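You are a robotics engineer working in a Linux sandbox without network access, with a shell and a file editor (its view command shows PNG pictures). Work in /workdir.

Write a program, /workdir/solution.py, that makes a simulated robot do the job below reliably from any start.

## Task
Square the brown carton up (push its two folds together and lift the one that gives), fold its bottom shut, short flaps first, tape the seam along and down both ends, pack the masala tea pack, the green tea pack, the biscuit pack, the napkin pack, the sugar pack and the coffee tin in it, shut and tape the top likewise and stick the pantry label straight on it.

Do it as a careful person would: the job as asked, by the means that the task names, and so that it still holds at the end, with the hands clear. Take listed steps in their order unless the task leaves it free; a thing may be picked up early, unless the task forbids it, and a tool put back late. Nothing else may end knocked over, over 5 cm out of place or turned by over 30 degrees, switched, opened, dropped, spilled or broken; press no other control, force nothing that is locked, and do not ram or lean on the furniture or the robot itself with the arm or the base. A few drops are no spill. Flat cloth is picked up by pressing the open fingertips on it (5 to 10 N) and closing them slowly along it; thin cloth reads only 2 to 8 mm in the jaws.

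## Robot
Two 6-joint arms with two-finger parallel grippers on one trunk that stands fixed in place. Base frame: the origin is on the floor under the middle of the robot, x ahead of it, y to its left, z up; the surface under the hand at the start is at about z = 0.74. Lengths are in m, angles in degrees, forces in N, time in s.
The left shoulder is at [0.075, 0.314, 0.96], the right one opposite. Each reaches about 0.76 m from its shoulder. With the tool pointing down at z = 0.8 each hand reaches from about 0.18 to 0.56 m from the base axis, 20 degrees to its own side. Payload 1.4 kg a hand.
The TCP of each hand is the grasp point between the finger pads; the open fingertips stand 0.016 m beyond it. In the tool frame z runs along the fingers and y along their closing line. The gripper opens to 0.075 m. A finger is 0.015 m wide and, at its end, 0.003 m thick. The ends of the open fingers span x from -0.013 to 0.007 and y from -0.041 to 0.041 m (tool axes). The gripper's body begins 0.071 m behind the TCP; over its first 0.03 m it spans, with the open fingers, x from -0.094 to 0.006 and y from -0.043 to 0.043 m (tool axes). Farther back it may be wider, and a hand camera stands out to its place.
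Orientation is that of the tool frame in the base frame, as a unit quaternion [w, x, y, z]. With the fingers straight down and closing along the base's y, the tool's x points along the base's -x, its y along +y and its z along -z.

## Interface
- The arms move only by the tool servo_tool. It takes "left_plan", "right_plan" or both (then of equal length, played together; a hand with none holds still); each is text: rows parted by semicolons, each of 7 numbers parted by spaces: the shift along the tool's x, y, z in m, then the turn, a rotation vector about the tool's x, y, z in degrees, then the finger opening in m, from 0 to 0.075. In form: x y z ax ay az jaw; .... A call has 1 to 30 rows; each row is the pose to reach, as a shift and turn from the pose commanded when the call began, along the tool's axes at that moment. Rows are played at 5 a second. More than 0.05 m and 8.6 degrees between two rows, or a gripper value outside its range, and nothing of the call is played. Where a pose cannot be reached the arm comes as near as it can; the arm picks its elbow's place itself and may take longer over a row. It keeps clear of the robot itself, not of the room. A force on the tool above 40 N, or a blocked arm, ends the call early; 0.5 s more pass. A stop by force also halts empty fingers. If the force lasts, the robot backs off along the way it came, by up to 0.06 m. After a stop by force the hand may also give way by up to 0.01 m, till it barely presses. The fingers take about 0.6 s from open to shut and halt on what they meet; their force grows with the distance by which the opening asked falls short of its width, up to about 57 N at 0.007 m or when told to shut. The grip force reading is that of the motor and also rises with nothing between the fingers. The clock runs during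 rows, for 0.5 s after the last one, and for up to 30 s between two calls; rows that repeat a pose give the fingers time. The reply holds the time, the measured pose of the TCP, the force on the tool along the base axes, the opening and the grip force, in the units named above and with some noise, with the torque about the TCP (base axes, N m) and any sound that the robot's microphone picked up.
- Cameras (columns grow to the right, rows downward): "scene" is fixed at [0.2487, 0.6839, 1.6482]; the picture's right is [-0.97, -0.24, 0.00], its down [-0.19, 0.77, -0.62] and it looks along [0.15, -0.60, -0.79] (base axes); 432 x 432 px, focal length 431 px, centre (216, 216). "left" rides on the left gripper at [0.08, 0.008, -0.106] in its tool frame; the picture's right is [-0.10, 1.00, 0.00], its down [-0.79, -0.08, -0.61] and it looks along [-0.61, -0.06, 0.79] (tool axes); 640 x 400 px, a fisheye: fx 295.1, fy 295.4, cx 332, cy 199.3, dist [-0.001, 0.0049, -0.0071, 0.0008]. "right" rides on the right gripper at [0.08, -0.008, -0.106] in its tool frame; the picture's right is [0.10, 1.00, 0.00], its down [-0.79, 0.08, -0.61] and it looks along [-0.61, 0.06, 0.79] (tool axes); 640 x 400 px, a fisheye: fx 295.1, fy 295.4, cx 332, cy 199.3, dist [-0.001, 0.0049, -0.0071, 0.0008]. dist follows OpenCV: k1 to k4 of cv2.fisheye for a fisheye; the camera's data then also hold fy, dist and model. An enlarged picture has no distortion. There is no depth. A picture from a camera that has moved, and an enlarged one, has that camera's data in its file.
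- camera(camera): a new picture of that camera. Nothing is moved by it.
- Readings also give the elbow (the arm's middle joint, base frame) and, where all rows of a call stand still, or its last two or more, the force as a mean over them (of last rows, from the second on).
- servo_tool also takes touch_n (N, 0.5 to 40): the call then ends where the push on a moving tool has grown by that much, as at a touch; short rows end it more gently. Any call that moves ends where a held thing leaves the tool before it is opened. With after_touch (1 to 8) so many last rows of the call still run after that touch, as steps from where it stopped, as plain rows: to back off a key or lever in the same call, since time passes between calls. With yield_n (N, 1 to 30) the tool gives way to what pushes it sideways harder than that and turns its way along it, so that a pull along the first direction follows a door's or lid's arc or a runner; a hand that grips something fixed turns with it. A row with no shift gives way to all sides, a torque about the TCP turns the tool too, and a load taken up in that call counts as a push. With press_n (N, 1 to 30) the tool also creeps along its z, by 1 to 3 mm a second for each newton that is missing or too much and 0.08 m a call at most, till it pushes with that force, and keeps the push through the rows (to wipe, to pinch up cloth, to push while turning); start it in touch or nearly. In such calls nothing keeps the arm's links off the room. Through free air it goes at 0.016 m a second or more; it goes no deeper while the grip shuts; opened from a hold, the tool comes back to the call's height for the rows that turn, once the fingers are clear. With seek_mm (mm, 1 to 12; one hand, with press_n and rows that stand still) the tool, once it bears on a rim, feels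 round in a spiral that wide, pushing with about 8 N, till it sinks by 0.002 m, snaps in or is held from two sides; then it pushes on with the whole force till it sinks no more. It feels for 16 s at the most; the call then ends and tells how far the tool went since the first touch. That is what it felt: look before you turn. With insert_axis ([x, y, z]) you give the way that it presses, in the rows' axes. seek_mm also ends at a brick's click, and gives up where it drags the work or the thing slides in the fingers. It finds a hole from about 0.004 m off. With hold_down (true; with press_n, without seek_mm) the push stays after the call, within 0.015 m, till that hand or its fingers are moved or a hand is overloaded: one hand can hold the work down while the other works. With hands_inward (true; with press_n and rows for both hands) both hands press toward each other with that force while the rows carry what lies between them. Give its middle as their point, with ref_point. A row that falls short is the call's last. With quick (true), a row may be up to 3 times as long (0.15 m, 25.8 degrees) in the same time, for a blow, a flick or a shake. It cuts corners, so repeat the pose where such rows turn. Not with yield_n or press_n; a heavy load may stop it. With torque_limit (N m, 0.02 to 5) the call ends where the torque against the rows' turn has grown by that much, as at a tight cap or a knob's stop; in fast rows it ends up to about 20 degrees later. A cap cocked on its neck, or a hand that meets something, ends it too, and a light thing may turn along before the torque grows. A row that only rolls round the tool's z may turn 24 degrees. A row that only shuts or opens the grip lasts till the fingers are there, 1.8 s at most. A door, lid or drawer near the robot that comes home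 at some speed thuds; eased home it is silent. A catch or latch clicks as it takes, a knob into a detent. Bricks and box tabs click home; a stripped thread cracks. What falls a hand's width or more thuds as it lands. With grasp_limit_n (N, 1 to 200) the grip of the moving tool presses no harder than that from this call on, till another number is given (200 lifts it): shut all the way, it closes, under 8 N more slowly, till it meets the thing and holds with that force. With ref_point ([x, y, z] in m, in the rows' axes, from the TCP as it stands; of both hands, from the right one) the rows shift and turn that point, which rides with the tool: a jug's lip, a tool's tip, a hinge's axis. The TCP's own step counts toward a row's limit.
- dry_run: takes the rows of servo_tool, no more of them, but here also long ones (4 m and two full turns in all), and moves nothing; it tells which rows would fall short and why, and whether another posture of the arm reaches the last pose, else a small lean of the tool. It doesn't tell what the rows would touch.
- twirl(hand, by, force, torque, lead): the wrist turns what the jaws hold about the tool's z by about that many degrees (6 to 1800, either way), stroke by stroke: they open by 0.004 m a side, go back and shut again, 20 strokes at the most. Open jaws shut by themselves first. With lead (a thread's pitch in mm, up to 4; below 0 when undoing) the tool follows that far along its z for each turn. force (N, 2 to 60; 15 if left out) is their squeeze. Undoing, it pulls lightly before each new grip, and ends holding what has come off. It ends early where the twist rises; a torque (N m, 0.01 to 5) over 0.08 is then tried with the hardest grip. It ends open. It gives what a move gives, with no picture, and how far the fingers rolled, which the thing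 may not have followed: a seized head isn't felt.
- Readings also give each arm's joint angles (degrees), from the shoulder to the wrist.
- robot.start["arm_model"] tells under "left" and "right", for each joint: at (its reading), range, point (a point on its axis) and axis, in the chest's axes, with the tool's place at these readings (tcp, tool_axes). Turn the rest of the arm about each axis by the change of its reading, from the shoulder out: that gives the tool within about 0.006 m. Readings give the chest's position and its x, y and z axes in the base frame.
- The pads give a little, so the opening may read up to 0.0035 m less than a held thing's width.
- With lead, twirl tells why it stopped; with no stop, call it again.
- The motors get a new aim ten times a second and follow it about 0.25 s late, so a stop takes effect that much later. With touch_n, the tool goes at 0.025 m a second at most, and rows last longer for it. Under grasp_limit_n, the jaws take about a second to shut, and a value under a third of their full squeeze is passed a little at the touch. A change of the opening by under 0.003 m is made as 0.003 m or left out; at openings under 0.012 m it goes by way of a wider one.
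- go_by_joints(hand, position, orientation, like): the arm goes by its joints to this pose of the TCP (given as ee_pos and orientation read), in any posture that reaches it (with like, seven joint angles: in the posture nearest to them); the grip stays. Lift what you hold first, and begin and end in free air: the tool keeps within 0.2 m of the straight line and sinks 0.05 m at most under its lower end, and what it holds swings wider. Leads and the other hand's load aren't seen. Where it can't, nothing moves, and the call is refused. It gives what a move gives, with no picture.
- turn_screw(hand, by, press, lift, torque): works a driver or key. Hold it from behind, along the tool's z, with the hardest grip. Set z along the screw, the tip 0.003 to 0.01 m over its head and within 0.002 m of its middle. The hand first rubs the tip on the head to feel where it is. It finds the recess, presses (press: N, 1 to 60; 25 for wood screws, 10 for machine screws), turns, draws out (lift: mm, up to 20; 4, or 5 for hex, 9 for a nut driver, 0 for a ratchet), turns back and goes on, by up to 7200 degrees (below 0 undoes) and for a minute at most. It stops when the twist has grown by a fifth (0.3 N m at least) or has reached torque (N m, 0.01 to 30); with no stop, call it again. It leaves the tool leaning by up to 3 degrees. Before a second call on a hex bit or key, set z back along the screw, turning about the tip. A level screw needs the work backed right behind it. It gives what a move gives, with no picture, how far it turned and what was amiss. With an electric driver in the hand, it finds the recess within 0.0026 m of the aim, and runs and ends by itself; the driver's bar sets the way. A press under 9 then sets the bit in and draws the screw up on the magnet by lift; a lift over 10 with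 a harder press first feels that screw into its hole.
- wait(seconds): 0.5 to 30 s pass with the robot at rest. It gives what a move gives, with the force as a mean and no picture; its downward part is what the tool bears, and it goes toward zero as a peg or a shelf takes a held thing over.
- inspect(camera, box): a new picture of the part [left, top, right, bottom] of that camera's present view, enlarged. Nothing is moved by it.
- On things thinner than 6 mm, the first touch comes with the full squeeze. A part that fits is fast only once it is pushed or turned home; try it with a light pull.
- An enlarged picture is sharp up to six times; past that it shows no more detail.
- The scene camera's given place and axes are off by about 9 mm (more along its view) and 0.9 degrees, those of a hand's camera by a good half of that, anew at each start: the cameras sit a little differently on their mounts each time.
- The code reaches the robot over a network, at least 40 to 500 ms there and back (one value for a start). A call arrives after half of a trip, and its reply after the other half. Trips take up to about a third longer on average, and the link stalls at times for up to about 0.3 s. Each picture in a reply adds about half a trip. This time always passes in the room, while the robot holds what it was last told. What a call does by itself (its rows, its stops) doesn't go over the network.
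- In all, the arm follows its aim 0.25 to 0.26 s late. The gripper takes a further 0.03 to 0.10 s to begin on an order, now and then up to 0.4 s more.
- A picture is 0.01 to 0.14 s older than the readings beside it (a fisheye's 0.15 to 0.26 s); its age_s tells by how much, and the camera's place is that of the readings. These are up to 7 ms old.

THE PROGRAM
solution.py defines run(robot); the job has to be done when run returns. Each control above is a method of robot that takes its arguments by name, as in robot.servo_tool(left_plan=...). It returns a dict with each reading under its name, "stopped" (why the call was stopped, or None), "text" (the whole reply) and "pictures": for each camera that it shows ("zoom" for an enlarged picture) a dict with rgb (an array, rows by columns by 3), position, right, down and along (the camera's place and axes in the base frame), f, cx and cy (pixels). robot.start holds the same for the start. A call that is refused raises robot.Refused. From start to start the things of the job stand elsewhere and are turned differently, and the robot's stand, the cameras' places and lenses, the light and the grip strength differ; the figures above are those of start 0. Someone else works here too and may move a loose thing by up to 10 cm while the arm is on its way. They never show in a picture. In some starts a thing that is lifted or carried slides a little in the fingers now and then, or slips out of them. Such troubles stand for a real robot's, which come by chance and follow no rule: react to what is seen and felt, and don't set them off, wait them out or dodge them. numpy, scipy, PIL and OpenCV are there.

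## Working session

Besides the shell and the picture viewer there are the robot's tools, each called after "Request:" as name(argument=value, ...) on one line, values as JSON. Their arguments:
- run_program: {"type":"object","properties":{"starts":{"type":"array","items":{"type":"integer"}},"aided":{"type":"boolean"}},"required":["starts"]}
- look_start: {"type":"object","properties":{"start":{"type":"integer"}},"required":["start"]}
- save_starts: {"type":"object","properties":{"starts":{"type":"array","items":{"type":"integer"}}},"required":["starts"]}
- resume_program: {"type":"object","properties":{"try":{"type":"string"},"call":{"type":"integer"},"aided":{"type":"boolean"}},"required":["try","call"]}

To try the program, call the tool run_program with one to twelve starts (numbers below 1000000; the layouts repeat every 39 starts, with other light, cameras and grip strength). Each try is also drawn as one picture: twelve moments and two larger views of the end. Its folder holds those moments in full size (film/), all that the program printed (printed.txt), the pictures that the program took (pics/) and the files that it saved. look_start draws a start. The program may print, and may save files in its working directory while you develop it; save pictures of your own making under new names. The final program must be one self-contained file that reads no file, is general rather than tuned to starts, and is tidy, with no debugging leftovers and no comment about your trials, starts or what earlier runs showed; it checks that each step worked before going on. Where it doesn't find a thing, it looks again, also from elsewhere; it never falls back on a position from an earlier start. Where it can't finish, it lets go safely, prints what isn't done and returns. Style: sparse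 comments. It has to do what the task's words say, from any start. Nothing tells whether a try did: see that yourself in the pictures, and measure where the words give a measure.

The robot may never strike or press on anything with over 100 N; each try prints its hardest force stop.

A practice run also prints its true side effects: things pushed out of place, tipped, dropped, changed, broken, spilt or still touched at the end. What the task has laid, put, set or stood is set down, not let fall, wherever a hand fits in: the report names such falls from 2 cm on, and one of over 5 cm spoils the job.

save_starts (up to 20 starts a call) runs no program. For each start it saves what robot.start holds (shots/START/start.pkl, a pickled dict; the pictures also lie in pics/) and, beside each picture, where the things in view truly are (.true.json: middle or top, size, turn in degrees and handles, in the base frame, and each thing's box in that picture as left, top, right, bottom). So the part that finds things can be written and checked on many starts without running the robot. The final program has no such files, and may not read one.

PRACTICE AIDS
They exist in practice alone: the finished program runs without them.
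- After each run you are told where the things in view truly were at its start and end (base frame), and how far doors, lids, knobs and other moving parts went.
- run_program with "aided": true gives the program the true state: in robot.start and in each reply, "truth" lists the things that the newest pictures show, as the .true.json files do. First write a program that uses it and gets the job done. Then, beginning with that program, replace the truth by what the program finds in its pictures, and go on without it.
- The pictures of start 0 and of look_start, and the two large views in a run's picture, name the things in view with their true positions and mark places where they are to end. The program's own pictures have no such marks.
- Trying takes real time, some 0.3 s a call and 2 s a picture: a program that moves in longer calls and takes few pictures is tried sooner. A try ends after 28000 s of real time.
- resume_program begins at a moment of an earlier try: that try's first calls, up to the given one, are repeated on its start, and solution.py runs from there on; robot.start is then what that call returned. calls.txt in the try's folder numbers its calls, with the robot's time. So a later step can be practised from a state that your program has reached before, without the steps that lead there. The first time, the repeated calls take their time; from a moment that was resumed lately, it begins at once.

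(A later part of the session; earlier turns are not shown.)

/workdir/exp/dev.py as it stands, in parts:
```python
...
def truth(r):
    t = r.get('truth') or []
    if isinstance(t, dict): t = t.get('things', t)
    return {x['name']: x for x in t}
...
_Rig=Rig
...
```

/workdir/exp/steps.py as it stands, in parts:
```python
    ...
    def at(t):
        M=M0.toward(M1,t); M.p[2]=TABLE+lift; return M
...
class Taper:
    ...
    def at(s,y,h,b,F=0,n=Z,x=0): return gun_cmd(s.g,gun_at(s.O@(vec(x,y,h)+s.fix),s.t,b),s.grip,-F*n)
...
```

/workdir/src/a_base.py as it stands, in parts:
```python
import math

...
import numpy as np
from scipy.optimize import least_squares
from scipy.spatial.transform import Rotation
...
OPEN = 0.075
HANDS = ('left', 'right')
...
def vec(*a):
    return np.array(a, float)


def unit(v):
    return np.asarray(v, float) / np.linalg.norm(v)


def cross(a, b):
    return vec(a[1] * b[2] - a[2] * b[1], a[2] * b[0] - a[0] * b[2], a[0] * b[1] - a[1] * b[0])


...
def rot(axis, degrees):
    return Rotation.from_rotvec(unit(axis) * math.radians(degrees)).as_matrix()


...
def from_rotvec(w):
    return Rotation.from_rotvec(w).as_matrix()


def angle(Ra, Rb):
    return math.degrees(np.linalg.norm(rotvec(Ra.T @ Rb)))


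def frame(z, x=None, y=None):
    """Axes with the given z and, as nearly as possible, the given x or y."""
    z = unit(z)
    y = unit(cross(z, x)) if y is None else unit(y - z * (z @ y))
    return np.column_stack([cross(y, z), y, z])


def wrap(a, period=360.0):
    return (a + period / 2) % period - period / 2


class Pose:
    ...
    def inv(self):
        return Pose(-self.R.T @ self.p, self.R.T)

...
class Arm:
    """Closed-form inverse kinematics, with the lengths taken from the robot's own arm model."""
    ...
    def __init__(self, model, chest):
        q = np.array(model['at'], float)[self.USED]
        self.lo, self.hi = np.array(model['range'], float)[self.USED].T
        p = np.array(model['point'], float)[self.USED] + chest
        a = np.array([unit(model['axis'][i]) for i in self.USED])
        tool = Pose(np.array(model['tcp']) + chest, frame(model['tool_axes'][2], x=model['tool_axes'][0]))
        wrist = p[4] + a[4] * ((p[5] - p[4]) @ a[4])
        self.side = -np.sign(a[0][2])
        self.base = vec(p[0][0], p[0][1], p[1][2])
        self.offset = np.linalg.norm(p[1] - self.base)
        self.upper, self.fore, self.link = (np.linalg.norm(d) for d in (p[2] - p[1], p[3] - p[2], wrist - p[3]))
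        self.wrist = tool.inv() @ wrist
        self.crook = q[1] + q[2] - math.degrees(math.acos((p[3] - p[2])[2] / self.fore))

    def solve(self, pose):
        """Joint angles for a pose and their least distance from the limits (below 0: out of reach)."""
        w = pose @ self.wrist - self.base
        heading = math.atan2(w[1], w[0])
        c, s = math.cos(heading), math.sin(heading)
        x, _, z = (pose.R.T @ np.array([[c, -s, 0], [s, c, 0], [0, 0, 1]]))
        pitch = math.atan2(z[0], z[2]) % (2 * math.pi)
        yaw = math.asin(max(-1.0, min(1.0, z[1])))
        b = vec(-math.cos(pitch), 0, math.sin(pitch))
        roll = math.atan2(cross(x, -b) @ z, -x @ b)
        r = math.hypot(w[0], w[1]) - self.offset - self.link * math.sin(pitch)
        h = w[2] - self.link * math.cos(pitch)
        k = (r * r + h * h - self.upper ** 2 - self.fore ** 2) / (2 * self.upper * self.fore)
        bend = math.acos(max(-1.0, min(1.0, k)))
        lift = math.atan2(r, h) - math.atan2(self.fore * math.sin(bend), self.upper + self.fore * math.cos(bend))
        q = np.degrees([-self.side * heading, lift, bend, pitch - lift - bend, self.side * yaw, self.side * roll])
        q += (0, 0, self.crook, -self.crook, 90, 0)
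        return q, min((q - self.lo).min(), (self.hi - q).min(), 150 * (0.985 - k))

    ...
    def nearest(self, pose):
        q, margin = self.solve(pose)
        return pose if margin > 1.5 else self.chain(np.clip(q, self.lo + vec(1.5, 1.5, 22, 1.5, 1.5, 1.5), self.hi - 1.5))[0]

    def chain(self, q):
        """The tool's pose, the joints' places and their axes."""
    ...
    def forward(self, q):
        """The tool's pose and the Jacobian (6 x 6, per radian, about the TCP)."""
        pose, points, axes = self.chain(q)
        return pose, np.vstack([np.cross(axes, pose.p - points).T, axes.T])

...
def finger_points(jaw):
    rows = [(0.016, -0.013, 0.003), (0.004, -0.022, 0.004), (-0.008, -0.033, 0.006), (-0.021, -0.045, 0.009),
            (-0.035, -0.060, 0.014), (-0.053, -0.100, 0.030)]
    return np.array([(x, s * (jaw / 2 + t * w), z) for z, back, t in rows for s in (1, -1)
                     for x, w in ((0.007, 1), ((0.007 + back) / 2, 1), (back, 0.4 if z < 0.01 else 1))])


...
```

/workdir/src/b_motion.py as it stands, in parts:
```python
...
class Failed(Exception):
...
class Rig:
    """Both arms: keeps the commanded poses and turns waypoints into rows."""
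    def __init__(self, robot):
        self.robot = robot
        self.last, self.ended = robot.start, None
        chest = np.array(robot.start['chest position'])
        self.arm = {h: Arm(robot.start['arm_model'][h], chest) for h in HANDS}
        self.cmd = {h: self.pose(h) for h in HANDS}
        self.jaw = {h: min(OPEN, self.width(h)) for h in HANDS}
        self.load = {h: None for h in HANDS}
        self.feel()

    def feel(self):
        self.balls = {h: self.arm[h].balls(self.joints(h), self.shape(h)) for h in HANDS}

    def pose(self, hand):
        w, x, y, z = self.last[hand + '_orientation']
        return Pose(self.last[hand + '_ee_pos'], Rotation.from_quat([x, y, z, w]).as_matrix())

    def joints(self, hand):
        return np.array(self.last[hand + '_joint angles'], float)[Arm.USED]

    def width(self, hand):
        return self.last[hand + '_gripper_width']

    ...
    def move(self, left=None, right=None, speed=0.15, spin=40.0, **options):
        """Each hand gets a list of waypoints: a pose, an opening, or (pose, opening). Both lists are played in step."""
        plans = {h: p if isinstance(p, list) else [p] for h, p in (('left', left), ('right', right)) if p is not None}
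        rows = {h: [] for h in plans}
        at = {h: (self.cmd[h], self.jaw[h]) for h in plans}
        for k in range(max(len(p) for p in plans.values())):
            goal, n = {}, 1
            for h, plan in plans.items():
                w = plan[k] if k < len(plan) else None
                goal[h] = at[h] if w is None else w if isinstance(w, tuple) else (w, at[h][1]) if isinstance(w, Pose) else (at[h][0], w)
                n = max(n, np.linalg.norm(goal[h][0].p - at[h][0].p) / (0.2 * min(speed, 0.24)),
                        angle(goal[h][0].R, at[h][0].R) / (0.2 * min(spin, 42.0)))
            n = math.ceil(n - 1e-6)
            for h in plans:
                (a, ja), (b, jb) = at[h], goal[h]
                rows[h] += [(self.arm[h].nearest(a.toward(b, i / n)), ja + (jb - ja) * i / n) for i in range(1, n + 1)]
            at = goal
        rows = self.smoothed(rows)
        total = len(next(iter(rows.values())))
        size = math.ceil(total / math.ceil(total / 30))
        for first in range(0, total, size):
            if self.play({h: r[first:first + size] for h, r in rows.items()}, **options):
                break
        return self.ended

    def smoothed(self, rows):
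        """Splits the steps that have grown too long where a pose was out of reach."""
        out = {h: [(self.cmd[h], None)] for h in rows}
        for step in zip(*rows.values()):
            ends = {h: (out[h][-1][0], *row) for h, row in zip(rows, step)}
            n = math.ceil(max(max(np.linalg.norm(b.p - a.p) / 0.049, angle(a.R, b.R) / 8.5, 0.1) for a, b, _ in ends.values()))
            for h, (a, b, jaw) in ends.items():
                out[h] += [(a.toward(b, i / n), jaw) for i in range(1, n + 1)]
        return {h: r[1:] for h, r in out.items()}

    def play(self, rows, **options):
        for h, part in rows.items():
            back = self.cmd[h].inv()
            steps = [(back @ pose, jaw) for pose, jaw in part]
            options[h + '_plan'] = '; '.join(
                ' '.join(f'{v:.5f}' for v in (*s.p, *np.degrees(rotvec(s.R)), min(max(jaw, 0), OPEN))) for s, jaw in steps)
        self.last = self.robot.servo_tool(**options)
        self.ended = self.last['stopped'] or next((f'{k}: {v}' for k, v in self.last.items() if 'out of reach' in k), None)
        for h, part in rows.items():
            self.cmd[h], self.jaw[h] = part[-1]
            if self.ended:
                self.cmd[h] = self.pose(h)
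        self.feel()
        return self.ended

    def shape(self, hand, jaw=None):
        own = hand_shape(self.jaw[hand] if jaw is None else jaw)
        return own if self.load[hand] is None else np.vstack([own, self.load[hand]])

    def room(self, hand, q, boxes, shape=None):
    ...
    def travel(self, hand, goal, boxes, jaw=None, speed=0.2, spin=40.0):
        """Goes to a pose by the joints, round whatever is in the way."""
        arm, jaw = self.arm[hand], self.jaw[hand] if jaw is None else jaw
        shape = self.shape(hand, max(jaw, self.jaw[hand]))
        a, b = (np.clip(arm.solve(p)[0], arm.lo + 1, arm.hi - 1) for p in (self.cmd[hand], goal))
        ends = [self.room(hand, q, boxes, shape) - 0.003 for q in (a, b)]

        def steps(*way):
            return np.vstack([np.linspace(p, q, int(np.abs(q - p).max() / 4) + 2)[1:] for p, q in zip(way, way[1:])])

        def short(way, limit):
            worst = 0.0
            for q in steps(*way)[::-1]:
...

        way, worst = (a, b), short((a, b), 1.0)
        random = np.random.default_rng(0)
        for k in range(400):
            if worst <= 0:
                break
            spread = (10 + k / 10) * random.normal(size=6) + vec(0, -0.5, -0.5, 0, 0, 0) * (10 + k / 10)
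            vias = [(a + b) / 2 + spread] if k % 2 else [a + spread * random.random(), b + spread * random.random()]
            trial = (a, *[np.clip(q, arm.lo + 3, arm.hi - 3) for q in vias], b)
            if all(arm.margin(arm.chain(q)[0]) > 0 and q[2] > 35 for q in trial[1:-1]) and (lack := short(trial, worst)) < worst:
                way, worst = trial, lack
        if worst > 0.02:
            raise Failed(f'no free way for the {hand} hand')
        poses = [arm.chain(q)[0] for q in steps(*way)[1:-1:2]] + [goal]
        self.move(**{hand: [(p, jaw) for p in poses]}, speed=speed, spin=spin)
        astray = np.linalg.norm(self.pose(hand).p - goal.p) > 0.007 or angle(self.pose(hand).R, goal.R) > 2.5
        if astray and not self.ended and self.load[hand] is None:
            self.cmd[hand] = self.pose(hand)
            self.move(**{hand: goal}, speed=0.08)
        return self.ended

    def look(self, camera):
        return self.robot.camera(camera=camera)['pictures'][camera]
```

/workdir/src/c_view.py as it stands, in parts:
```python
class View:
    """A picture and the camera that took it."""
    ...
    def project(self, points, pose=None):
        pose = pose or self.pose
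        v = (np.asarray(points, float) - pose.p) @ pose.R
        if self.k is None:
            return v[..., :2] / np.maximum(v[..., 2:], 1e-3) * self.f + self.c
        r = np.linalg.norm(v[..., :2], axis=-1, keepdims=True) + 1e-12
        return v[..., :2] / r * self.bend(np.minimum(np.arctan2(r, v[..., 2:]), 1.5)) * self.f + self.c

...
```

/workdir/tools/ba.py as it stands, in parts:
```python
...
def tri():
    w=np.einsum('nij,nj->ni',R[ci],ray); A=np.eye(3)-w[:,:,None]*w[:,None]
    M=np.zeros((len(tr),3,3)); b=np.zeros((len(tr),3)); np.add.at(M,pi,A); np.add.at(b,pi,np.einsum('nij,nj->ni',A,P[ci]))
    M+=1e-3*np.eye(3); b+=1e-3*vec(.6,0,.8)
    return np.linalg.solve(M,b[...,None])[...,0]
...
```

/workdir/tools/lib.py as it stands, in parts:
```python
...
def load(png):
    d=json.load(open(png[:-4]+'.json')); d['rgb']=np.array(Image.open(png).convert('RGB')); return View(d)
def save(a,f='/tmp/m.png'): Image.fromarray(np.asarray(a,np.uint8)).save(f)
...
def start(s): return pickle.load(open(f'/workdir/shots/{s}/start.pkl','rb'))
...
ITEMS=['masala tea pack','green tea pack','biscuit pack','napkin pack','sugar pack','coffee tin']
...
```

```bash
cd /workdir && cp -r src /tmp/src_old && python3 - <<'E'
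s=open('src/a_base.py').read()
s=s.replace('''def wrap(a''','''def leaned(azimuth=0.0, tilt=0.0, roll=0.0):
    """Fingers down, then tilted so that they point toward the azimuth."""
    return rot(Z, azimuth) @ rot(Y, -tilt) @ frame(-Z, x=-X) @ rot(Z, roll)


def skew(v):
    return np.cross(np.eye(3), np.asarray(v)[..., None, :])


def wrap(a''')
s=s.replace('''        self.crook = q[1] + q[2] - math.degrees(math.acos((p[3] - p[2])[2] / self.fore))
''','''        self.crook = q[1] + q[2] - math.degrees(math.acos((p[3] - p[2])[2] / self.fore))
        self.zero = np.zeros(6)

    def misread(self, q):
        """By how much the joints truly stand beyond their readings: zero errors and the wrist's sag."""
        pose, points, axes = self.chain(q)
        torque = axes @ cross(pose @ vec(-0.035, 0, -0.11) - points[4], -6.9 * Z)
        return self.zero + vec(0, 0, 0, 0.2, 0.9, 0) * torque

    def true(self, read):
        q = self.solve(read)[0]
        return self.chain(q + self.misread(q))[0] @ self.chain(q)[0].inv() @ read

    def read(self, true):
        q = self.solve(true)[0]
        return self.chain(q - self.misread(q))[0] @ self.chain(q)[0].inv() @ true
''')
s=s.replace('''        return q, min((q - self.lo).min(), (self.hi - q).min(), 150 * (0.985 - k))''','''        return q, min((q - self.zero - self.lo).min(), (self.hi - q + self.zero).min(), 150 * (0.985 - k))

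    def within(self, q, margin):
        return np.clip(q, self.lo + self.zero + margin, self.hi + self.zero - margin)''')
s=s.replace('''self.chain(np.clip(q, self.lo + vec(1.5, 1.5, 22, 1.5, 1.5, 1.5), self.hi - 1.5))[0]''','''self.chain(self.within(np.maximum(q, (-999, -999, 24, -999, -999, -999)), 1.5))[0]''')
open('src/a_base.py','w').write(s)

s=open('src/b_motion.py').read()
s=s.replace('''        self.cmd = {h: self.pose(h) for h in HANDS}
        self.jaw''','''        self.given = {h: self.reading(h).inv() @ View(robot.start['pictures'][h]).pose for h in HANDS}
        self.mount = dict(self.given)
        self.sent = {h: self.reading(h) for h in HANDS}
        self.cmd = {h: self.pose(h) for h in HANDS}
        self.jaw''')
s=s.replace('''    def pose(self, hand):
        w, x''','''    def pose(self, hand):
        return self.arm[hand].true(self.reading(hand))

    def reading(self, hand):
        w, x''')
s=s.replace('''        return np.array(self.last[hand + '_joint angles'], float)[Arm.USED]''','''        return self.arm[hand].solve(self.pose(hand))[0]''')
s=s.replace('/ 0.049, angle(a.R, b.R) / 8.5','/ 0.048, angle(a.R, b.R) / 8.3').replace('min(speed, 0.24)','min(speed, 0.235)').replace('min(spin, 42.0)','min(spin, 41.0)')
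s=s.replace('''            back = self.cmd[h].inv()
            steps = [(back @ pose, jaw) for pose, jaw in part]''','''            back = self.sent[h].inv()
            steps = [(back @ self.arm[h].read(pose), jaw) for pose, jaw in part]''')
s=s.replace('''            self.cmd[h], self.jaw[h] = part[-1]
            if self.ended:
                self.cmd[h] = self.pose(h)
        self.feel()
        return self.ended
''','''            self.cmd[h], self.jaw[h] = part[-1]
            self.sent[h] = self.arm[h].read(self.cmd[h])
            if self.ended:
                self.rebase(h)
        self.feel()
        return self.ended

    def rebase(self, hand):
        self.cmd[hand], self.sent[hand] = self.pose(hand), self.reading(hand)
''')
s=s.replace('np.clip(arm.solve(p)[0], arm.lo + 1, arm.hi - 1)','arm.within(arm.solve(p)[0], 1)').replace('np.clip(q, arm.lo + 3, arm.hi - 3)','arm.within(q, 3)')
s=s.replace('''            self.cmd[hand] = self.pose(hand)
            self.move''','''            self.rebase(hand)
            self.move''')
s=s[:s.index('    def look(')]+'''    def look(self, hand):
        view = View(self.robot.camera(camera=hand)['pictures'][hand])
        view.hand, view.jaw, view.read = hand, self.width(hand), view.pose @ self.given[hand].inv()
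        return self.place(view)

    def place(self, view):
        """Gives a hand's picture the true pose of its camera and a mask of what the gripper leaves free."""
        mount = self.mount[view.hand]
        view.pose = self.arm[view.hand].true(view.read) @ mount
        rows, columns = np.indices(view.rgb.shape[:2])
        hidden = (np.hypot(columns - view.c[0], rows - view.c[1]) > 308).astype(np.uint8)
        fingers = finger_points(view.jaw)
        body = [(x, y, z) for x in (-0.098, 0.008) for y in np.linspace(-0.05, 0.05, 5) for z in (-0.068, -0.085, -0.16)]
        for part in [np.vstack([fingers[s * fingers[:, 1] > 0], (0.008, s * (view.jaw / 2 + 0.032), -0.058)]) for s in (1, -1)] + [body]:
            cv2.fillConvexPoly(hidden, cv2.convexHull(np.round(view.project(part, mount)).astype(np.int32)), 1)
        view.free = cv2.dilate(hidden, np.ones((7, 7), np.uint8)) == 0
        return view
'''
open('src/b_motion.py','w').write(s)
E
git init -q 2>/dev/null; mv src/c_view.py src/a_view.py
cat > src/c_calibrate.py <<'E'


SURVEY = [(0.24, -0.01, 1.08, -15, 30, -45), (0.25, -0.04, 1.11, -45, 30, -30), (0.40, -0.02, 1.08, -30, 30, 0),
          (0.37, 0.12, 0.90, -30, 60, 45), (0.23, 0.24, 1.02, 15, 10, 15), (0.24, 0.43, 1.09, 0, 30, 30),
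          (0.31, 0.46, 1.01, -15, 40, -45)]
UNKNOWN = [(Pose([0.5, 0, 0.75]), vec(0.4, 0.9, 0.07)), (Pose([0.86, 0, 0.9]), vec(0.32, 0.9, 0.13))]


def sided(hand, x, y, z, azimuth, tilt, roll):
    """A pose of the left hand, or its mirror image for the right one."""
    s = 1 if hand == 'left' else -1
    return Pose([x, s * y, z], leaned(s * azimuth, tilt, s * roll))


def tracks(views):
    """Features seen in several pictures: for each sighting the picture, the feature and the ray in the camera's axes."""
    sift, found = cv2.SIFT_create(1500, contrastThreshold=0.02), []
    for view in views:
        mask = cv2.erode(view.free.astype(np.uint8), np.ones((19, 19), np.uint8))
        points, marks = sift.detectAndCompute(cv2.cvtColor(view.rgb, cv2.COLOR_RGB2GRAY), mask)
        rays = view.rays(np.array([p.pt for p in points]) - 0.25)
        found.append((np.sqrt(marks / marks.sum(1, keepdims=True)), rays, rays @ view.pose.R))
    first = np.cumsum([0] + [len(f[0]) for f in found])
    links = []
    for i, j in itertools.combinations(range(len(views)), 2):
        likeness = found[i][0] @ found[j][0].T
        b, apart = likeness.argmax(1), np.maximum(1 - np.sort(likeness, 1)[:, -2:], 0)
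        plane = np.cross(found[i][1], found[j][1][b]) @ unit(views[j].pose.p - views[i].pose.p)
        a = np.flatnonzero((apart[:, 1] < 0.64 * apart[:, 0]) & (likeness.argmax(0)[b] == np.arange(len(b))) & (np.abs(plane) < 0.25))
        if len(a) >= 10:
            ra, rb = found[i][2][a], found[j][2][b[a]]
            fits = cv2.findEssentialMat(ra[:, :2] / ra[:, 2:], rb[:, :2] / rb[:, 2:], np.eye(3), cv2.RANSAC, 0.999, 0.004)[1]
            if fits is not None and fits.sum() >= 10:
                links += [(first[i] + k, first[j] + b[k]) for k in a[fits[:, 0] > 0]]
    if len(links) < 100:
        raise Failed('the cameras see too little to check the arms by')
    group = connected_components(coo_matrix((np.ones(len(links)), np.array(links).T), (first[-1],) * 2), directed=False)[1]
    camera = np.repeat(np.arange(len(views)), np.diff(first))
    count = np.zeros((group.max() + 1, len(views)), int)
    np.add.at(count, (group, camera), 1)
    keep = ((count.sum(1) >= 2) & (count.max(1) == 1))[group]
    return camera[keep], np.unique(group[keep], return_inverse=True)[1], np.vstack([f[2] for f in found])[keep]


def fingertips(rig, views):
    """Both fingertips in the tool frame, with the rays to them in the camera's axes."""
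    view, pairs = views[0], []
    grey = np.percentile([v.rgb.max(2) for v in views], 70, axis=0).astype(np.float32)
    for s in (1, -1):
        tip = vec(0.007, s * (view.jaw / 2 + 0.0015), 0.016)
        corner = np.round(view.project(tip, rig.mount[view.hand])).astype(int) - 35
        patch = cv2.resize(grey[corner[1]:corner[1] + 90, corner[0]:corner[0] + 70], None, fx=4, fy=4, interpolation=cv2.INTER_CUBIC)
        dark = patch < 0.45 * np.percentile(patch, 4) + 0.55 * np.percentile(patch, 40)
        parts = cv2.connectedComponents(dark.astype(np.uint8))[1]
        rows, columns = np.nonzero(parts == np.bincount(parts[dark]).argmax())
        end = rows < rows.min() + 8
        pairs.append((tip, view.rays(corner + vec(columns[end].mean(), rows.min()) / 4 - 0.375) @ view.pose.R))
    return pairs


def calibrate(rig, views):
    """Fits the joints' zero errors and the cameras' mounts to the pictures, and returns the points that were seen."""
    camera, point, ray = tracks(views)
    tips = {h: fingertips(rig, [v for v in views if v.hand == h]) for h in HANDS}
    n, m = len(views), point.max() + 1
    prior = np.r_[np.tile(np.r_[np.radians([1.3, 0.6, 0.8, 2.5, 2, 2]), [0.004] * 3, [0.007] * 3], 2), np.tile([0.0012] * 3 + [0.003] * 3, n)] ** -2.0
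    x, places = np.zeros(len(prior)), None

    def summed(terms, *index, shape):
        total = np.zeros(shape + terms.shape[1:])
        np.add.at(total, index, terms)
        return total

    for step in range(36):
        H, g, A = np.diag(prior), -prior * x, np.c_[np.zeros((6 * n, 24)), np.eye(6 * n)]
        for k, h in ((0, 'left'), (12, 'right')):
            rig.arm[h].zero = np.degrees(x[k:k + 6])
            rig.mount[h] = rig.given[h] @ Pose(x[k + 6:k + 9], from_rotvec(x[k + 9:k + 12]))
            for tip, seen in tips[h]:
                t = rig.mount[h].inv() @ tip
                J = (np.eye(3) - np.outer(seen, seen)) @ np.c_[-np.eye(3), skew(t)] / 0.0005
                H[k + 6:k + 12, k + 6:k + 12] += J.T @ J
                g[k + 6:k + 12] -= J.T @ t / 0.0005
        P, R = np.zeros((n, 3)), np.zeros((n, 3, 3))
        for i, view in enumerate(views):
            arm, k, slack = rig.arm[view.hand], 12 * (view.hand == 'right'), x[24 + 6 * i:30 + 6 * i]
            tool = arm.true(view.read)
            eye, J = tool @ rig.mount[view.hand], arm.forward(arm.solve(tool)[0])[1]
            A[6 * i:6 * i + 6, k:k + 12] = np.c_[np.r_[J[:3] - skew(eye.p - tool.p) @ J[3:], J[3:]], np.kron(np.eye(2), eye.R)]
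            P[i], R[i] = eye.p + slack[:3], from_rotvec(slack[3:]) @ eye.R
        sight = np.einsum('nij,nj->ni', R[camera], ray)
        if places is None:
            across = np.eye(3) - sight[:, :, None] * sight[:, None]
            places = np.linalg.solve(summed(across, point, shape=(m,)) + 0.003 * np.eye(3),
                                     summed(across @ P[camera, :, None], point, shape=(m,)) + 0.003 * vec(0.6, 0, 0.8)[:, None])[..., 0]
        d = places[point] - P[camera]
        far = np.linalg.norm(d, axis=1)[:, None]
        miss, scale = d / far - sight, max(0.08 * 0.85 ** step, 0.002)
        weight = 1 / (scale ** 2 + (miss ** 2).sum(1))[:, None, None]
        Jp = (np.eye(3) - d[:, :, None] * d[:, None] / far[..., None] ** 2) / far[..., None]
        Jc = np.concatenate([-Jp, skew(sight)], 2)
        Tc, Tp = weight * Jc.transpose(0, 2, 1), weight * Jp
        V = np.linalg.inv(summed(Tp @ Jp, point, shape=(m,)) + 30 * np.eye(3))
        W = summed(Tc @ Jp, point, camera, shape=(m, n)).reshape(m, 6 * n, 3)
        gp, WV = -summed(Tp @ miss[..., None], point, shape=(m,)), W @ V
        S = block_diag(*summed(Tc @ Jc, camera, shape=(n,))) - np.tensordot(WV, W, ([0, 2], [0, 2]))
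        gc = -summed(Tc @ miss[..., None], camera, shape=(n,)).ravel() - (WV @ gp).sum(0)[:, 0]
        dx = np.linalg.solve(H + A.T @ S @ A, g + A.T @ gc)
        x += dx
        places += (V @ (gp - (A @ dx @ W)[..., None]))[..., 0]
    for h in HANDS:
        rig.cmd[h] = rig.arm[h].true(rig.sent[h])
    for view in views:
        rig.place(view)
    sharp = np.linalg.norm(miss, axis=1) < 0.005
    return places[np.bincount(point, sharp) >= 3]


def survey(rig):
    """Each hand takes pictures of the table from a round of postures and ends at its own side."""
    views = []
    for hand in HANDS:
        rig.travel(hand, sided(hand, *SURVEY[-1]), UNKNOWN, jaw=OPEN)
    for hand in HANDS:
        for posture in SURVEY:
            rig.travel(hand, sided(hand, *posture), UNKNOWN)
            views.append(rig.look(hand))
    return views
E
sed -i 's/^import math$/import itertools\nimport math/; s/^from scipy.optimize import least_squares$/from scipy.linalg import block_diag\nfrom scipy.optimize import least_squares\nfrom scipy.sparse import coo_matrix\nfrom scipy.sparse.csgraph import connected_components/' src/a_base.py
cat mk.sh
cat > exp/e37.py <<'E'
def run(robot):
    import time
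    t0=time.time()
    g = Rig(robot); pics=[]; T={}
    cam=robot.camera
    class R2:
        def __getattr__(s,k): return getattr(robot,k)
        def camera(s,**k):
            r=cam(**k); pics.append((k['camera'],r['pictures'][k['camera']],g.width(k['camera']))); T.update(truth(r)); return r
    g.robot=R2()
    views=survey(g); t1=time.time()
    pickle.dump((robot.start,pics,T),open('survey.pkl','wb'))
    calibrate(g,views)
    print(round(t1-t0),round(time.time()-t1),g.last['clock'],[np.round(g.arm[h].zero,1).tolist() for h in HANDS])
E
./mk.sh exp/e37.py
```

```text
#!/bin/bash
cd /workdir; cat src/*.py exp/dev.py exp/steps.py "$1" > solution.py; python3 -m py_compile solution.py
```

Request:
run_program(starts=[0,1,2,3], aided=true)

```text
start 0: the program ran to its end; ended at 52 s after 30 calls; force stops 0; side effects: none; picture: runs/074_start0/film.png
truly, at the start (base frame, m): brown carton middle [0.363, -0.033, 0.742], turned -75.0 degrees; masala tea pack middle [0.302, 0.194, 0.76], turned -112.0 degrees; brown carton inside top [0.32, -0.045, 0.828], turned -75.0 degrees; green tea pack middle [0.532, 0.358, 0.76], turned -1.0 degrees; biscuit pack middle [0.609, 0.273, 0.755], turned -144.0 degrees; napkin pack middle [0.407, 0.367, 0.753], turned 167.0 degrees; sugar pack middle [0.639, 0.045, 0.757], turned -67.0 degrees; coffee tin middle [0.478, 0.175, 0.76], turned 41.0 degrees; pantry label middle [0.68, -0.28, 0.815], turned -96.0 degrees; brown carton left bottom flap middle [0.266, -0.018, 0.749], turned to 0.0 degrees (shut 90.0, open 0.0); brown carton front bottom flap middle [0.272, -0.058, 0.742], turned to 0.0 degrees (shut 90.0, open 0.0); brown carton left wall middle [0.353, 0.005, 0.749], turned to 2.0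 degrees (shut 90.0, open 0.0); brown carton back bottom flap middle [0.316, -0.222, 0.752], turned to 0.0 degrees (shut 90.0, open 0.0); fuse carrier middle [0.343, 0.8, 0.765], turned 180.0 degrees; brown carton left top flap middle [0.439, 0.029, 0.749], turned to 0.0 degrees (shut 90.0, open 0.0); brown carton back wall middle [0.407, -0.198, 0.752], turned to 178.0 degrees (shut 90.0, open 0.0)
truly, at the end (base frame, m): brown carton middle [0.363, -0.033, 0.742], turned -75.0 degrees; masala tea pack middle [0.302, 0.194, 0.76], turned -112.0 degrees; brown carton inside top [0.32, -0.045, 0.828], turned -75.0 degrees; green tea pack middle [0.532, 0.358, 0.76], turned -1.0 degrees; biscuit pack middle [0.609, 0.273, 0.755], turned -144.0 degrees; napkin pack middle [0.407, 0.367, 0.753], turned 167.0 degrees; sugar pack middle [0.639, 0.045, 0.757], turned -67.0 degrees; coffee tin middle [0.478, 0.175, 0.76], turned 41.0 degrees; pantry label middle [0.68, -0.28, 0.815], turned -96.0 degrees; red tape gun middle [0.436, -0.413, 0.769], turned 25.0 degrees; brown carton right bottom flap middle [0.331, -0.26, 0.745], turned to -0.0 degrees (shut 90.0, open 0.0); brown carton back bottom flap middle [0.316, -0.222, 0.752], turned to 0.0 degrees (shut 90.0, open 0.0); brown carton right wall middle [0.417, -0.237, 0.745], turned to 2.0 degrees (shut 90.0, open 0.0); brown carton back wall middle [0.407, -0.198, 0.752], turned to 178.0 degrees (shut 90.0, open 0.0); fuse carrier middle [0.343, 0.8, 0.765], turned 180.0 degrees; parts board middle [0.343, 0.8, 0.757], turned -90.0 degrees
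truly, parts that move: brown carton left bottom flap turns from 90 (shut) to 0 (open) degrees: 0 at the start, 0 to 0 on the way, 0 at the end; brown carton front bottom flap turns from 90 (shut) to 0 (open) degrees: 0 at the start, 0 to 0 on the way, 0 at the end; brown carton left wall turns from 90 (shut) to 0 (open) degrees: 2 at the start, 2 to 2 on the way, 2 at the end; brown carton back bottom flap turns from 90 (shut) to 0 (open) degrees: 0 at the start, 0 to 0 on the way, 0 at the end; brown carton left top flap turns from 90 (shut) to 0 (open) degrees: 0 at the start, 0 to 0 on the way, 0 at the end; brown carton back wall turns from 90 (shut) to 0 (open) degrees: 178 at the start, 178 to 178 on the way, 178 at the end; brown carton front top flap turns from 90 (shut) to 0 (open) degrees: 0 at the start, 0 to 0 on the way, 0 at the end; brown carton back top flap turns from 90 (shut) to 0 (open) degrees: 0 at the start, 0 to 0 on the way, 0 at the end
27 5 51.3 [[-1.4, 1.0, -0.0, 0.5, -0.1, 1.8], [1.3, 0.2, 0.4, -3.6, -0.2, -0.8]]

start 1: the program ran to its end; ended at 56 s after 30 calls; force stops 0; side effects: none; picture: runs/074_start1/film.png
truly, at the start (base frame, m): brown carton middle [0.472, -0.022, 0.742], turned -91.0 degrees; masala tea pack middle [0.377, 0.191, 0.76], turned 21.0 degrees; brown carton inside top [0.428, -0.021, 0.828], turned -91.0 degrees; green tea pack middle [0.52, 0.388, 0.76], turned 103.0 degrees; biscuit pack middle [0.589, 0.2, 0.755], turned -115.0 degrees; napkin pack middle [0.385, 0.294, 0.753], turned -133.0 degrees; sugar pack middle [0.664, -0.095, 0.757], turned 129.0 degrees; coffee tin middle [0.691, 0.03, 0.76], turned 93.0 degrees; pantry label middle [0.819, -0.235, 0.815], turned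 -96.0 degrees; brown carton back bottom flap middle [0.375, -0.19, 0.752], turned to 0.0 degrees (shut 90.0, open 0.0); brown carton front bottom flap middle [0.378, -0.02, 0.742], turned to 0.0 degrees (shut 90.0, open 0.0); brown carton back wall middle [0.469, -0.192, 0.752], turned to 178.0 degrees (shut 90.0, open 0.0); brown carton left bottom flap middle [0.383, 0.02, 0.749], turned to 0.0 degrees (shut 90.0, open 0.0); brown carton left wall middle [0.473, 0.018, 0.749], turned to 2.0 degrees (shut 90.0, open 0.0); brown carton back top flap middle [0.563, -0.193, 0.752], turned to 0.0 degrees (shut 90.0, open 0.0); brown carton front top flap middle [0.566, -0.024, 0.742], turned to 0.0 degrees (shut 90.0, open 0.0)
truly, at the end (base frame, m): brown carton middle [0.472, -0.022, 0.742], turned -91.0 degrees; masala tea pack middle [0.377, 0.191, 0.76], turned 21.0 degrees; brown carton inside top [0.428, -0.021, 0.828], turned -91.0 degrees; green tea pack middle [0.52, 0.388, 0.76], turned 103.0 degrees; biscuit pack middle [0.589, 0.2, 0.755], turned -115.0 degrees; napkin pack middle [0.385, 0.294, 0.753], turned -133.0 degrees; sugar pack middle [0.664, -0.095, 0.757], turned 129.0 degrees; coffee tin middle [0.691, 0.03, 0.76], turned 93.0 degrees; pantry label middle [0.819, -0.235, 0.815], turned -96.0 degrees; red tape gun middle [0.486, -0.414, 0.769], turned 5.0 degrees; brown carton right bottom flap middle [0.379, -0.23, 0.745], turned to -0.0 degrees (shut 90.0, open 0.0); brown carton back bottom flap middle [0.375, -0.19, 0.752], turned to 0.0 degrees (shut 90.0, open 0.0); brown carton right wall middle [0.469, -0.232, 0.745], turned to 2.0 degrees (shut 90.0, open 0.0); brown carton back wall middle [0.469, -0.192, 0.752], turned to 178.0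 degrees (shut 90.0, open 0.0); fuse carrier middle [0.393, 0.8, 0.765], turned 180.0 degrees; parts board middle [0.393, 0.8, 0.757], turned -90.0 degrees
truly, parts that move: brown carton back bottom flap turns from 90 (shut) to 0 (open) degrees: 0 at the start, 0 to 0 on the way, 0 at the end; brown carton front bottom flap turns from 90 (shut) to 0 (open) degrees: 0 at the start, 0 to 0 on the way, 0 at the end; brown carton back wall turns from 90 (shut) to 0 (open) degrees: 178 at the start, 178 to 178 on the way, 178 at the end; brown carton left bottom flap turns from 90 (shut) to 0 (open) degrees: 0 at the start, 0 to 0 on the way, 0 at the end; brown carton left wall turns from 90 (shut) to 0 (open) degrees: 2 at the start, 2 to 2 on the way, 2 at the end; brown carton back top flap turns from 90 (shut) to 0 (open) degrees: 0 at the start, 0 to 0 on the way, 0 at the end; brown carton front top flap turns from 90 (shut) to 0 (open) degrees: 0 at the start, 0 to 0 on the way, 0 at the end; brown carton right bottom flap turns from 90 (shut) to 0 (open) degrees: -0 at the start, -0 to -0 on the way, -0 at the end
29 4 55.8 [[0.6, 0.6, 0.1, 1.1, 1.0, 0.1], [0.3, 0.5, 0.3, 1.5, 1.2, -1.9]]

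start 2: the program ran to its end; ended at 56 s after 30 calls; force stops 0; side effects: none; picture: runs/074_start2/film.png
truly, at the start (base frame, m): brown carton middle [0.333, -0.12, 0.742], turned -90.0 degrees; masala tea pack middle [0.4, 0.268, 0.76], turned 179.0 degrees; brown carton inside top [0.288, -0.12, 0.828], turned -90.0 degrees; green tea pack middle [0.278, 0.098, 0.76], turned -132.0 degrees; biscuit pack middle [0.559, -0.114, 0.755], turned -177.0 degrees; napkin pack middle [0.523, -0.012, 0.753], turned -11.0 degrees; sugar pack middle [0.257, 0.245, 0.757], turned 11.0 degrees; coffee tin middle [0.545, 0.195, 0.76], turned 119.0 degrees; pantry label middle [0.583, -0.345, 0.815], turned -90.0 degrees; brown carton back wall middle [0.333, -0.29, 0.752], turned to 178.0 degrees (shut 90.0, open 0.0); brown carton back top flap middle [0.427, -0.29, 0.752], turned to 0.0 degrees (shut 90.0, open 0.0); brown carton left wall middle [0.333, -0.08, 0.749], turned to 2.0 degrees (shut 90.0, open 0.0); brown carton back bottom flap middle [0.239, -0.29, 0.752], turned to 0.0 degrees (shut 90.0, open 0.0); brown carton front top flap middle [0.427, -0.12, 0.742], turned to 0.0 degrees (shut 90.0, open 0.0); brown carton front bottom flap middle [0.239, -0.12, 0.742], turned to 0.0 degrees (shut 90.0, open 0.0); brown carton left top flap middle [0.423, -0.08, 0.749], turned to 0.0 degrees (shut 90.0, open 0.0)
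truly, at the end (base frame, m): brown carton middle [0.333, -0.12, 0.742], turned -90.0 degrees; masala tea pack middle [0.4, 0.268, 0.76], turned 179.0 degrees; green tea pack middle [0.278, 0.098, 0.76], turned -132.0 degrees; biscuit pack middle [0.559, -0.114, 0.755], turned -177.0 degrees; napkin pack middle [0.523, -0.012, 0.753], turned -11.0 degrees; sugar pack middle [0.257, 0.245, 0.757], turned 11.0 degrees; coffee tin middle [0.545, 0.195, 0.76], turned 119.0 degrees; pantry label middle [0.583, -0.345, 0.815], turned -90.0 degrees; red tape gun middle [0.352, -0.541, 0.769], turned 10.0 degrees; brown carton right wall middle [0.333, -0.33, 0.745], turned to 2.0 degrees (shut 90.0, open 0.0); brown carton right bottom flap middle [0.243, -0.33, 0.745], turned to -0.0 degrees (shut 90.0, open 0.0); brown carton back wall middle [0.333, -0.29, 0.752], turned to 178.0 degrees (shut 90.0, open 0.0); brown carton back bottom flap middle [0.239, -0.29, 0.752], turned to 0.0 degrees (shut 90.0, open 0.0); brown carton back top flap middle [0.427, -0.29, 0.752], turned to 0.0 degrees (shut 90.0, open 0.0); fuse carrier middle [0.243, 0.7, 0.765], turned 180.0 degrees; parts board middle [0.243, 0.7, 0.757], turned -90.0 degrees
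truly, parts that move: brown carton back wall turns from 90 (shut) to 0 (open) degrees: 178 at the start, 178 to 178 on the way, 178 at the end; brown carton back top flap turns from 90 (shut) to 0 (open) degrees: 0 at the start, 0 to 0 on the way, 0 at the end; brown carton left wall turns from 90 (shut) to 0 (open) degrees: 2 at the start, 2 to 2 on the way, 2 at the end; brown carton back bottom flap turns from 90 (shut) to 0 (open) degrees: 0 at the start, 0 to 0 on the way, 0 at the end; brown carton front top flap turns from 90 (shut) to 0 (open) degrees: 0 at the start, 0 to 0 on the way, 0 at the end; brown carton front bottom flap turns from 90 (shut) to 0 (open) degrees: 0 at the start, 0 to 0 on the way, 0 at the end; brown carton left top flap turns from 90 (shut) to 0 (open) degrees: 0 at the start, 0 to 0 on the way, 0 at the end; brown carton left bottom flap turns from 90 (shut) to 0 (open) degrees: 0 at the start, 0 to 0 on the way, 0 at the end
27 4 55.0 [[0.0, 1.1, -0.0, -0.3, -0.6, -1.8], [-0.1, 0.8, 0.4, -0.4, -0.1, -3.0]]

start 3: the program ran to its end; ended at 58 s after 30 calls; force stops 0; side effects: none; picture: runs/074_start3/film.png
truly, at the start (base frame, m): brown carton middle [0.328, -0.017, 0.742], turned -93.0 degrees; masala tea pack middle [0.52, 0.28, 0.76], turned -1.0 degrees; brown carton inside top [0.284, -0.015, 0.828], turned -93.0 degrees; green tea pack middle [0.282, 0.382, 0.76], turned -158.0 degrees; biscuit pack middle [0.581, -0.032, 0.755], turned -87.0 degrees; napkin pack middle [0.407, 0.249, 0.753], turned 154.0 degrees; sugar pack middle [0.286, 0.231, 0.757], turned 143.0 degrees; coffee tin middle [0.544, 0.103, 0.76], turned 125.0 degrees; pantry label middle [0.687, -0.228, 0.815],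 turned -55.0 degrees; brown carton front bottom flap middle [0.235, -0.013, 0.742], turned to 0.0 degrees (shut 90.0, open 0.0); brown carton left bottom flap middle [0.24, 0.027, 0.749], turned to 0.0 degrees (shut 90.0, open 0.0); brown carton left wall middle [0.33, 0.023, 0.749], turned to 2.0 degrees (shut 90.0, open 0.0); brown carton back bottom flap middle [0.227, -0.183, 0.752], turned to 0.0 degrees (shut 90.0, open 0.0); brown carton back wall middle [0.321, -0.187, 0.752], turned to 178.0 degrees (shut 90.0, open 0.0); brown carton left top flap middle [0.42, 0.019, 0.749], turned to 0.0 degrees (shut 90.0, open 0.0); brown carton front top flap middle [0.422, -0.021, 0.742], turned to 0.0 degrees (shut 90.0, open 0.0)
truly, at the end (base frame, m): brown carton middle [0.328, -0.017, 0.742], turned -93.0 degrees; masala tea pack middle [0.52, 0.28, 0.76], turned -1.0 degrees; brown carton inside top [0.284, -0.015, 0.828], turned -93.0 degrees; green tea pack middle [0.282, 0.382, 0.76], turned -158.0 degrees; biscuit pack middle [0.581, -0.032, 0.755], turned -87.0 degrees; napkin pack middle [0.407, 0.249, 0.753], turned 154.0 degrees; sugar pack middle [0.286, 0.231, 0.757], turned 143.0 degrees; coffee tin middle [0.544, 0.103, 0.76], turned 125.0 degrees; pantry label middle [0.687, -0.228, 0.815], turned -55.0 degrees; red tape gun middle [0.445, -0.387, 0.769], turned 13.0 degrees; brown carton right wall middle [0.319, -0.227, 0.745], turned to 2.0 degrees (shut 90.0, open 0.0); brown carton right top flap middle [0.409, -0.231, 0.745], turned to -0.0 degrees (shut 90.0, open 0.0); brown carton back wall middle [0.321, -0.187, 0.752], turned to 178.0 degrees (shut 90.0, open 0.0); brown carton back bottom flap middle [0.227, -0.183, 0.752], turned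 to 0.0 degrees (shut 90.0, open 0.0); brown carton back top flap middle [0.414, -0.191, 0.752], turned to 0.0 degrees (shut 90.0, open 0.0); fuse carrier middle [0.293, 0.8, 0.765], turned 180.0 degrees
truly, parts that move: brown carton front bottom flap turns from 90 (shut) to 0 (open) degrees: 0 at the start, 0 to 0 on the way, 0 at the end; brown carton left bottom flap turns from 90 (shut) to 0 (open) degrees: 0 at the start, 0 to 0 on the way, 0 at the end; brown carton left wall turns from 90 (shut) to 0 (open) degrees: 2 at the start, 2 to 2 on the way, 2 at the end; brown carton back bottom flap turns from 90 (shut) to 0 (open) degrees: 0 at the start, 0 to 0 on the way, 0 at the end; brown carton back wall turns from 90 (shut) to 0 (open) degrees: 178 at the start, 178 to 178 on the way, 178 at the end; brown carton left top flap turns from 90 (shut) to 0 (open) degrees: 0 at the start, 0 to 0 on the way, 0 at the end; brown carton front top flap turns from 90 (shut) to 0 (open) degrees: 0 at the start, 0 to 0 on the way, 0 at the end; brown carton right wall turns from 90 (shut) to 0 (open) degrees: 2 at the start, 2 to 2 on the way, 2 at the end
29 4 57.2 [[-1.3, 0.6, 0.2, 1.4, -1.3, 0.5], [0.6, -0.4, 0.6, -1.7, -1.6, -1.9]]
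```

```bash
cd /workdir && cat >> tools/lib.py <<'E'
def surveyed(run):
    """offline rig, calibrated views, seen points, truth"""
    S,pics,T=pickle.load(open(f'/workdir/runs/{run}/survey.pkl','rb'))
    class Rb: start=S
    g=_Rig(Rb); views=[]
    for h,p,jaw in pics[:14]:
        v=View(p); v.hand,v.jaw,v.read=h,jaw,v.pose@g.given[h].inv(); views.append(g.place(v))
    f=f'/workdir/runs/{run}/calib.pkl'
    if os.path.exists(f):
        z,m,pts=pickle.load(open(f,'rb'))
        for h in HANDS: g.arm[h].zero=z[h]; g.mount[h]=Pose(*m[h])
        for v in views: g.place(v)
    else:
        pts=calibrate(g,views); pickle.dump(({h:g.arm[h].zero for h in HANDS},{h:(g.mount[h].p,g.mount[h].R) for h in HANDS},pts),open(f,'wb'))
    return g,views,pts,T
def boxlines(im,v,P,half,col=(255,0,255),k=1):
    c=np.array(list(itertools.product((-1,1),repeat=3)))*half
    for i,j in itertools.combinations(range(8),2):
        if (c[i]!=c[j]).sum()==1: cv2.polylines(im,[np.round((v.project(P@np.linspace(c[i],c[j],8))+.5)*k*8-4).astype(np.int32)],False,col,1,cv2.LINE_AA,3)
def grid(ims,cols):
    ims=list(ims)+[0*ims[0]]*(-len(ims)%cols); return np.vstack([np.hstack(ims[k:k+cols]) for k in range(0,len(ims),cols)])
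np.set_printoptions(suppress=True,linewidth=200,precision=3)
E
cat > /tmp/a.py <<'E'
import sys; sys.path.insert(0,'/workdir/tools')
from lib import *
g,views,pts,T=surveyed('074_start0')
print(len(pts),[ (n,t) for n,t in T.items() if 'carton' not in n and n not in ITEMS])
ims=[]
for v in views:
    im=v.rgb.copy(); im[~v.free]=im[~v.free]//2+np.array([0,0,60],np.uint8)
    for n in ITEMS+['red tape gun']: t=T[n]; boxlines(im,v,Pose(t['centre'],rot(Z,t['yaw'])),np.array(t['size'])/2)
    ims.append(cv2.resize(im,(480,300),interpolation=cv2.INTER_AREA))
save(grid(ims,4))
E
python3 /tmp/a.py
```

```text
444 [('pantry label', {'name': 'pantry label', 'centre': [0.68, -0.28, 0.815], 'size': [0.076, 0.114, 0.0], 'yaw': -96.0, 'tilt': 0, 'foot_top_z': [0.814, 0.816]}), ('red tape gun', {'name': 'red tape gun', 'centre': [0.436, -0.413, 0.769], 'size': [0.307, 0.125, 0.058], 'yaw': 25.0, 'tilt': 0, 'foot_top_z': [0.74, 0.798], 'handles': [[0.358, -0.468, 0.769]]}), ('fuse carrier', {'name': 'fuse carrier', 'centre': [0.343, 0.8, 0.765], 'size': [0.016, 0.016, 0.038], 'yaw': 180.0, 'tilt': 0, 'foot_top_z': [0.746, 0.784]}), ('parts board', {'name': 'parts board', 'centre': [0.343, 0.8, 0.757], 'size': [0.23, 0.044, 0.034], 'yaw': -90.0, 'tilt': 0, 'foot_top_z': [0.74, 0.774]})]
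```

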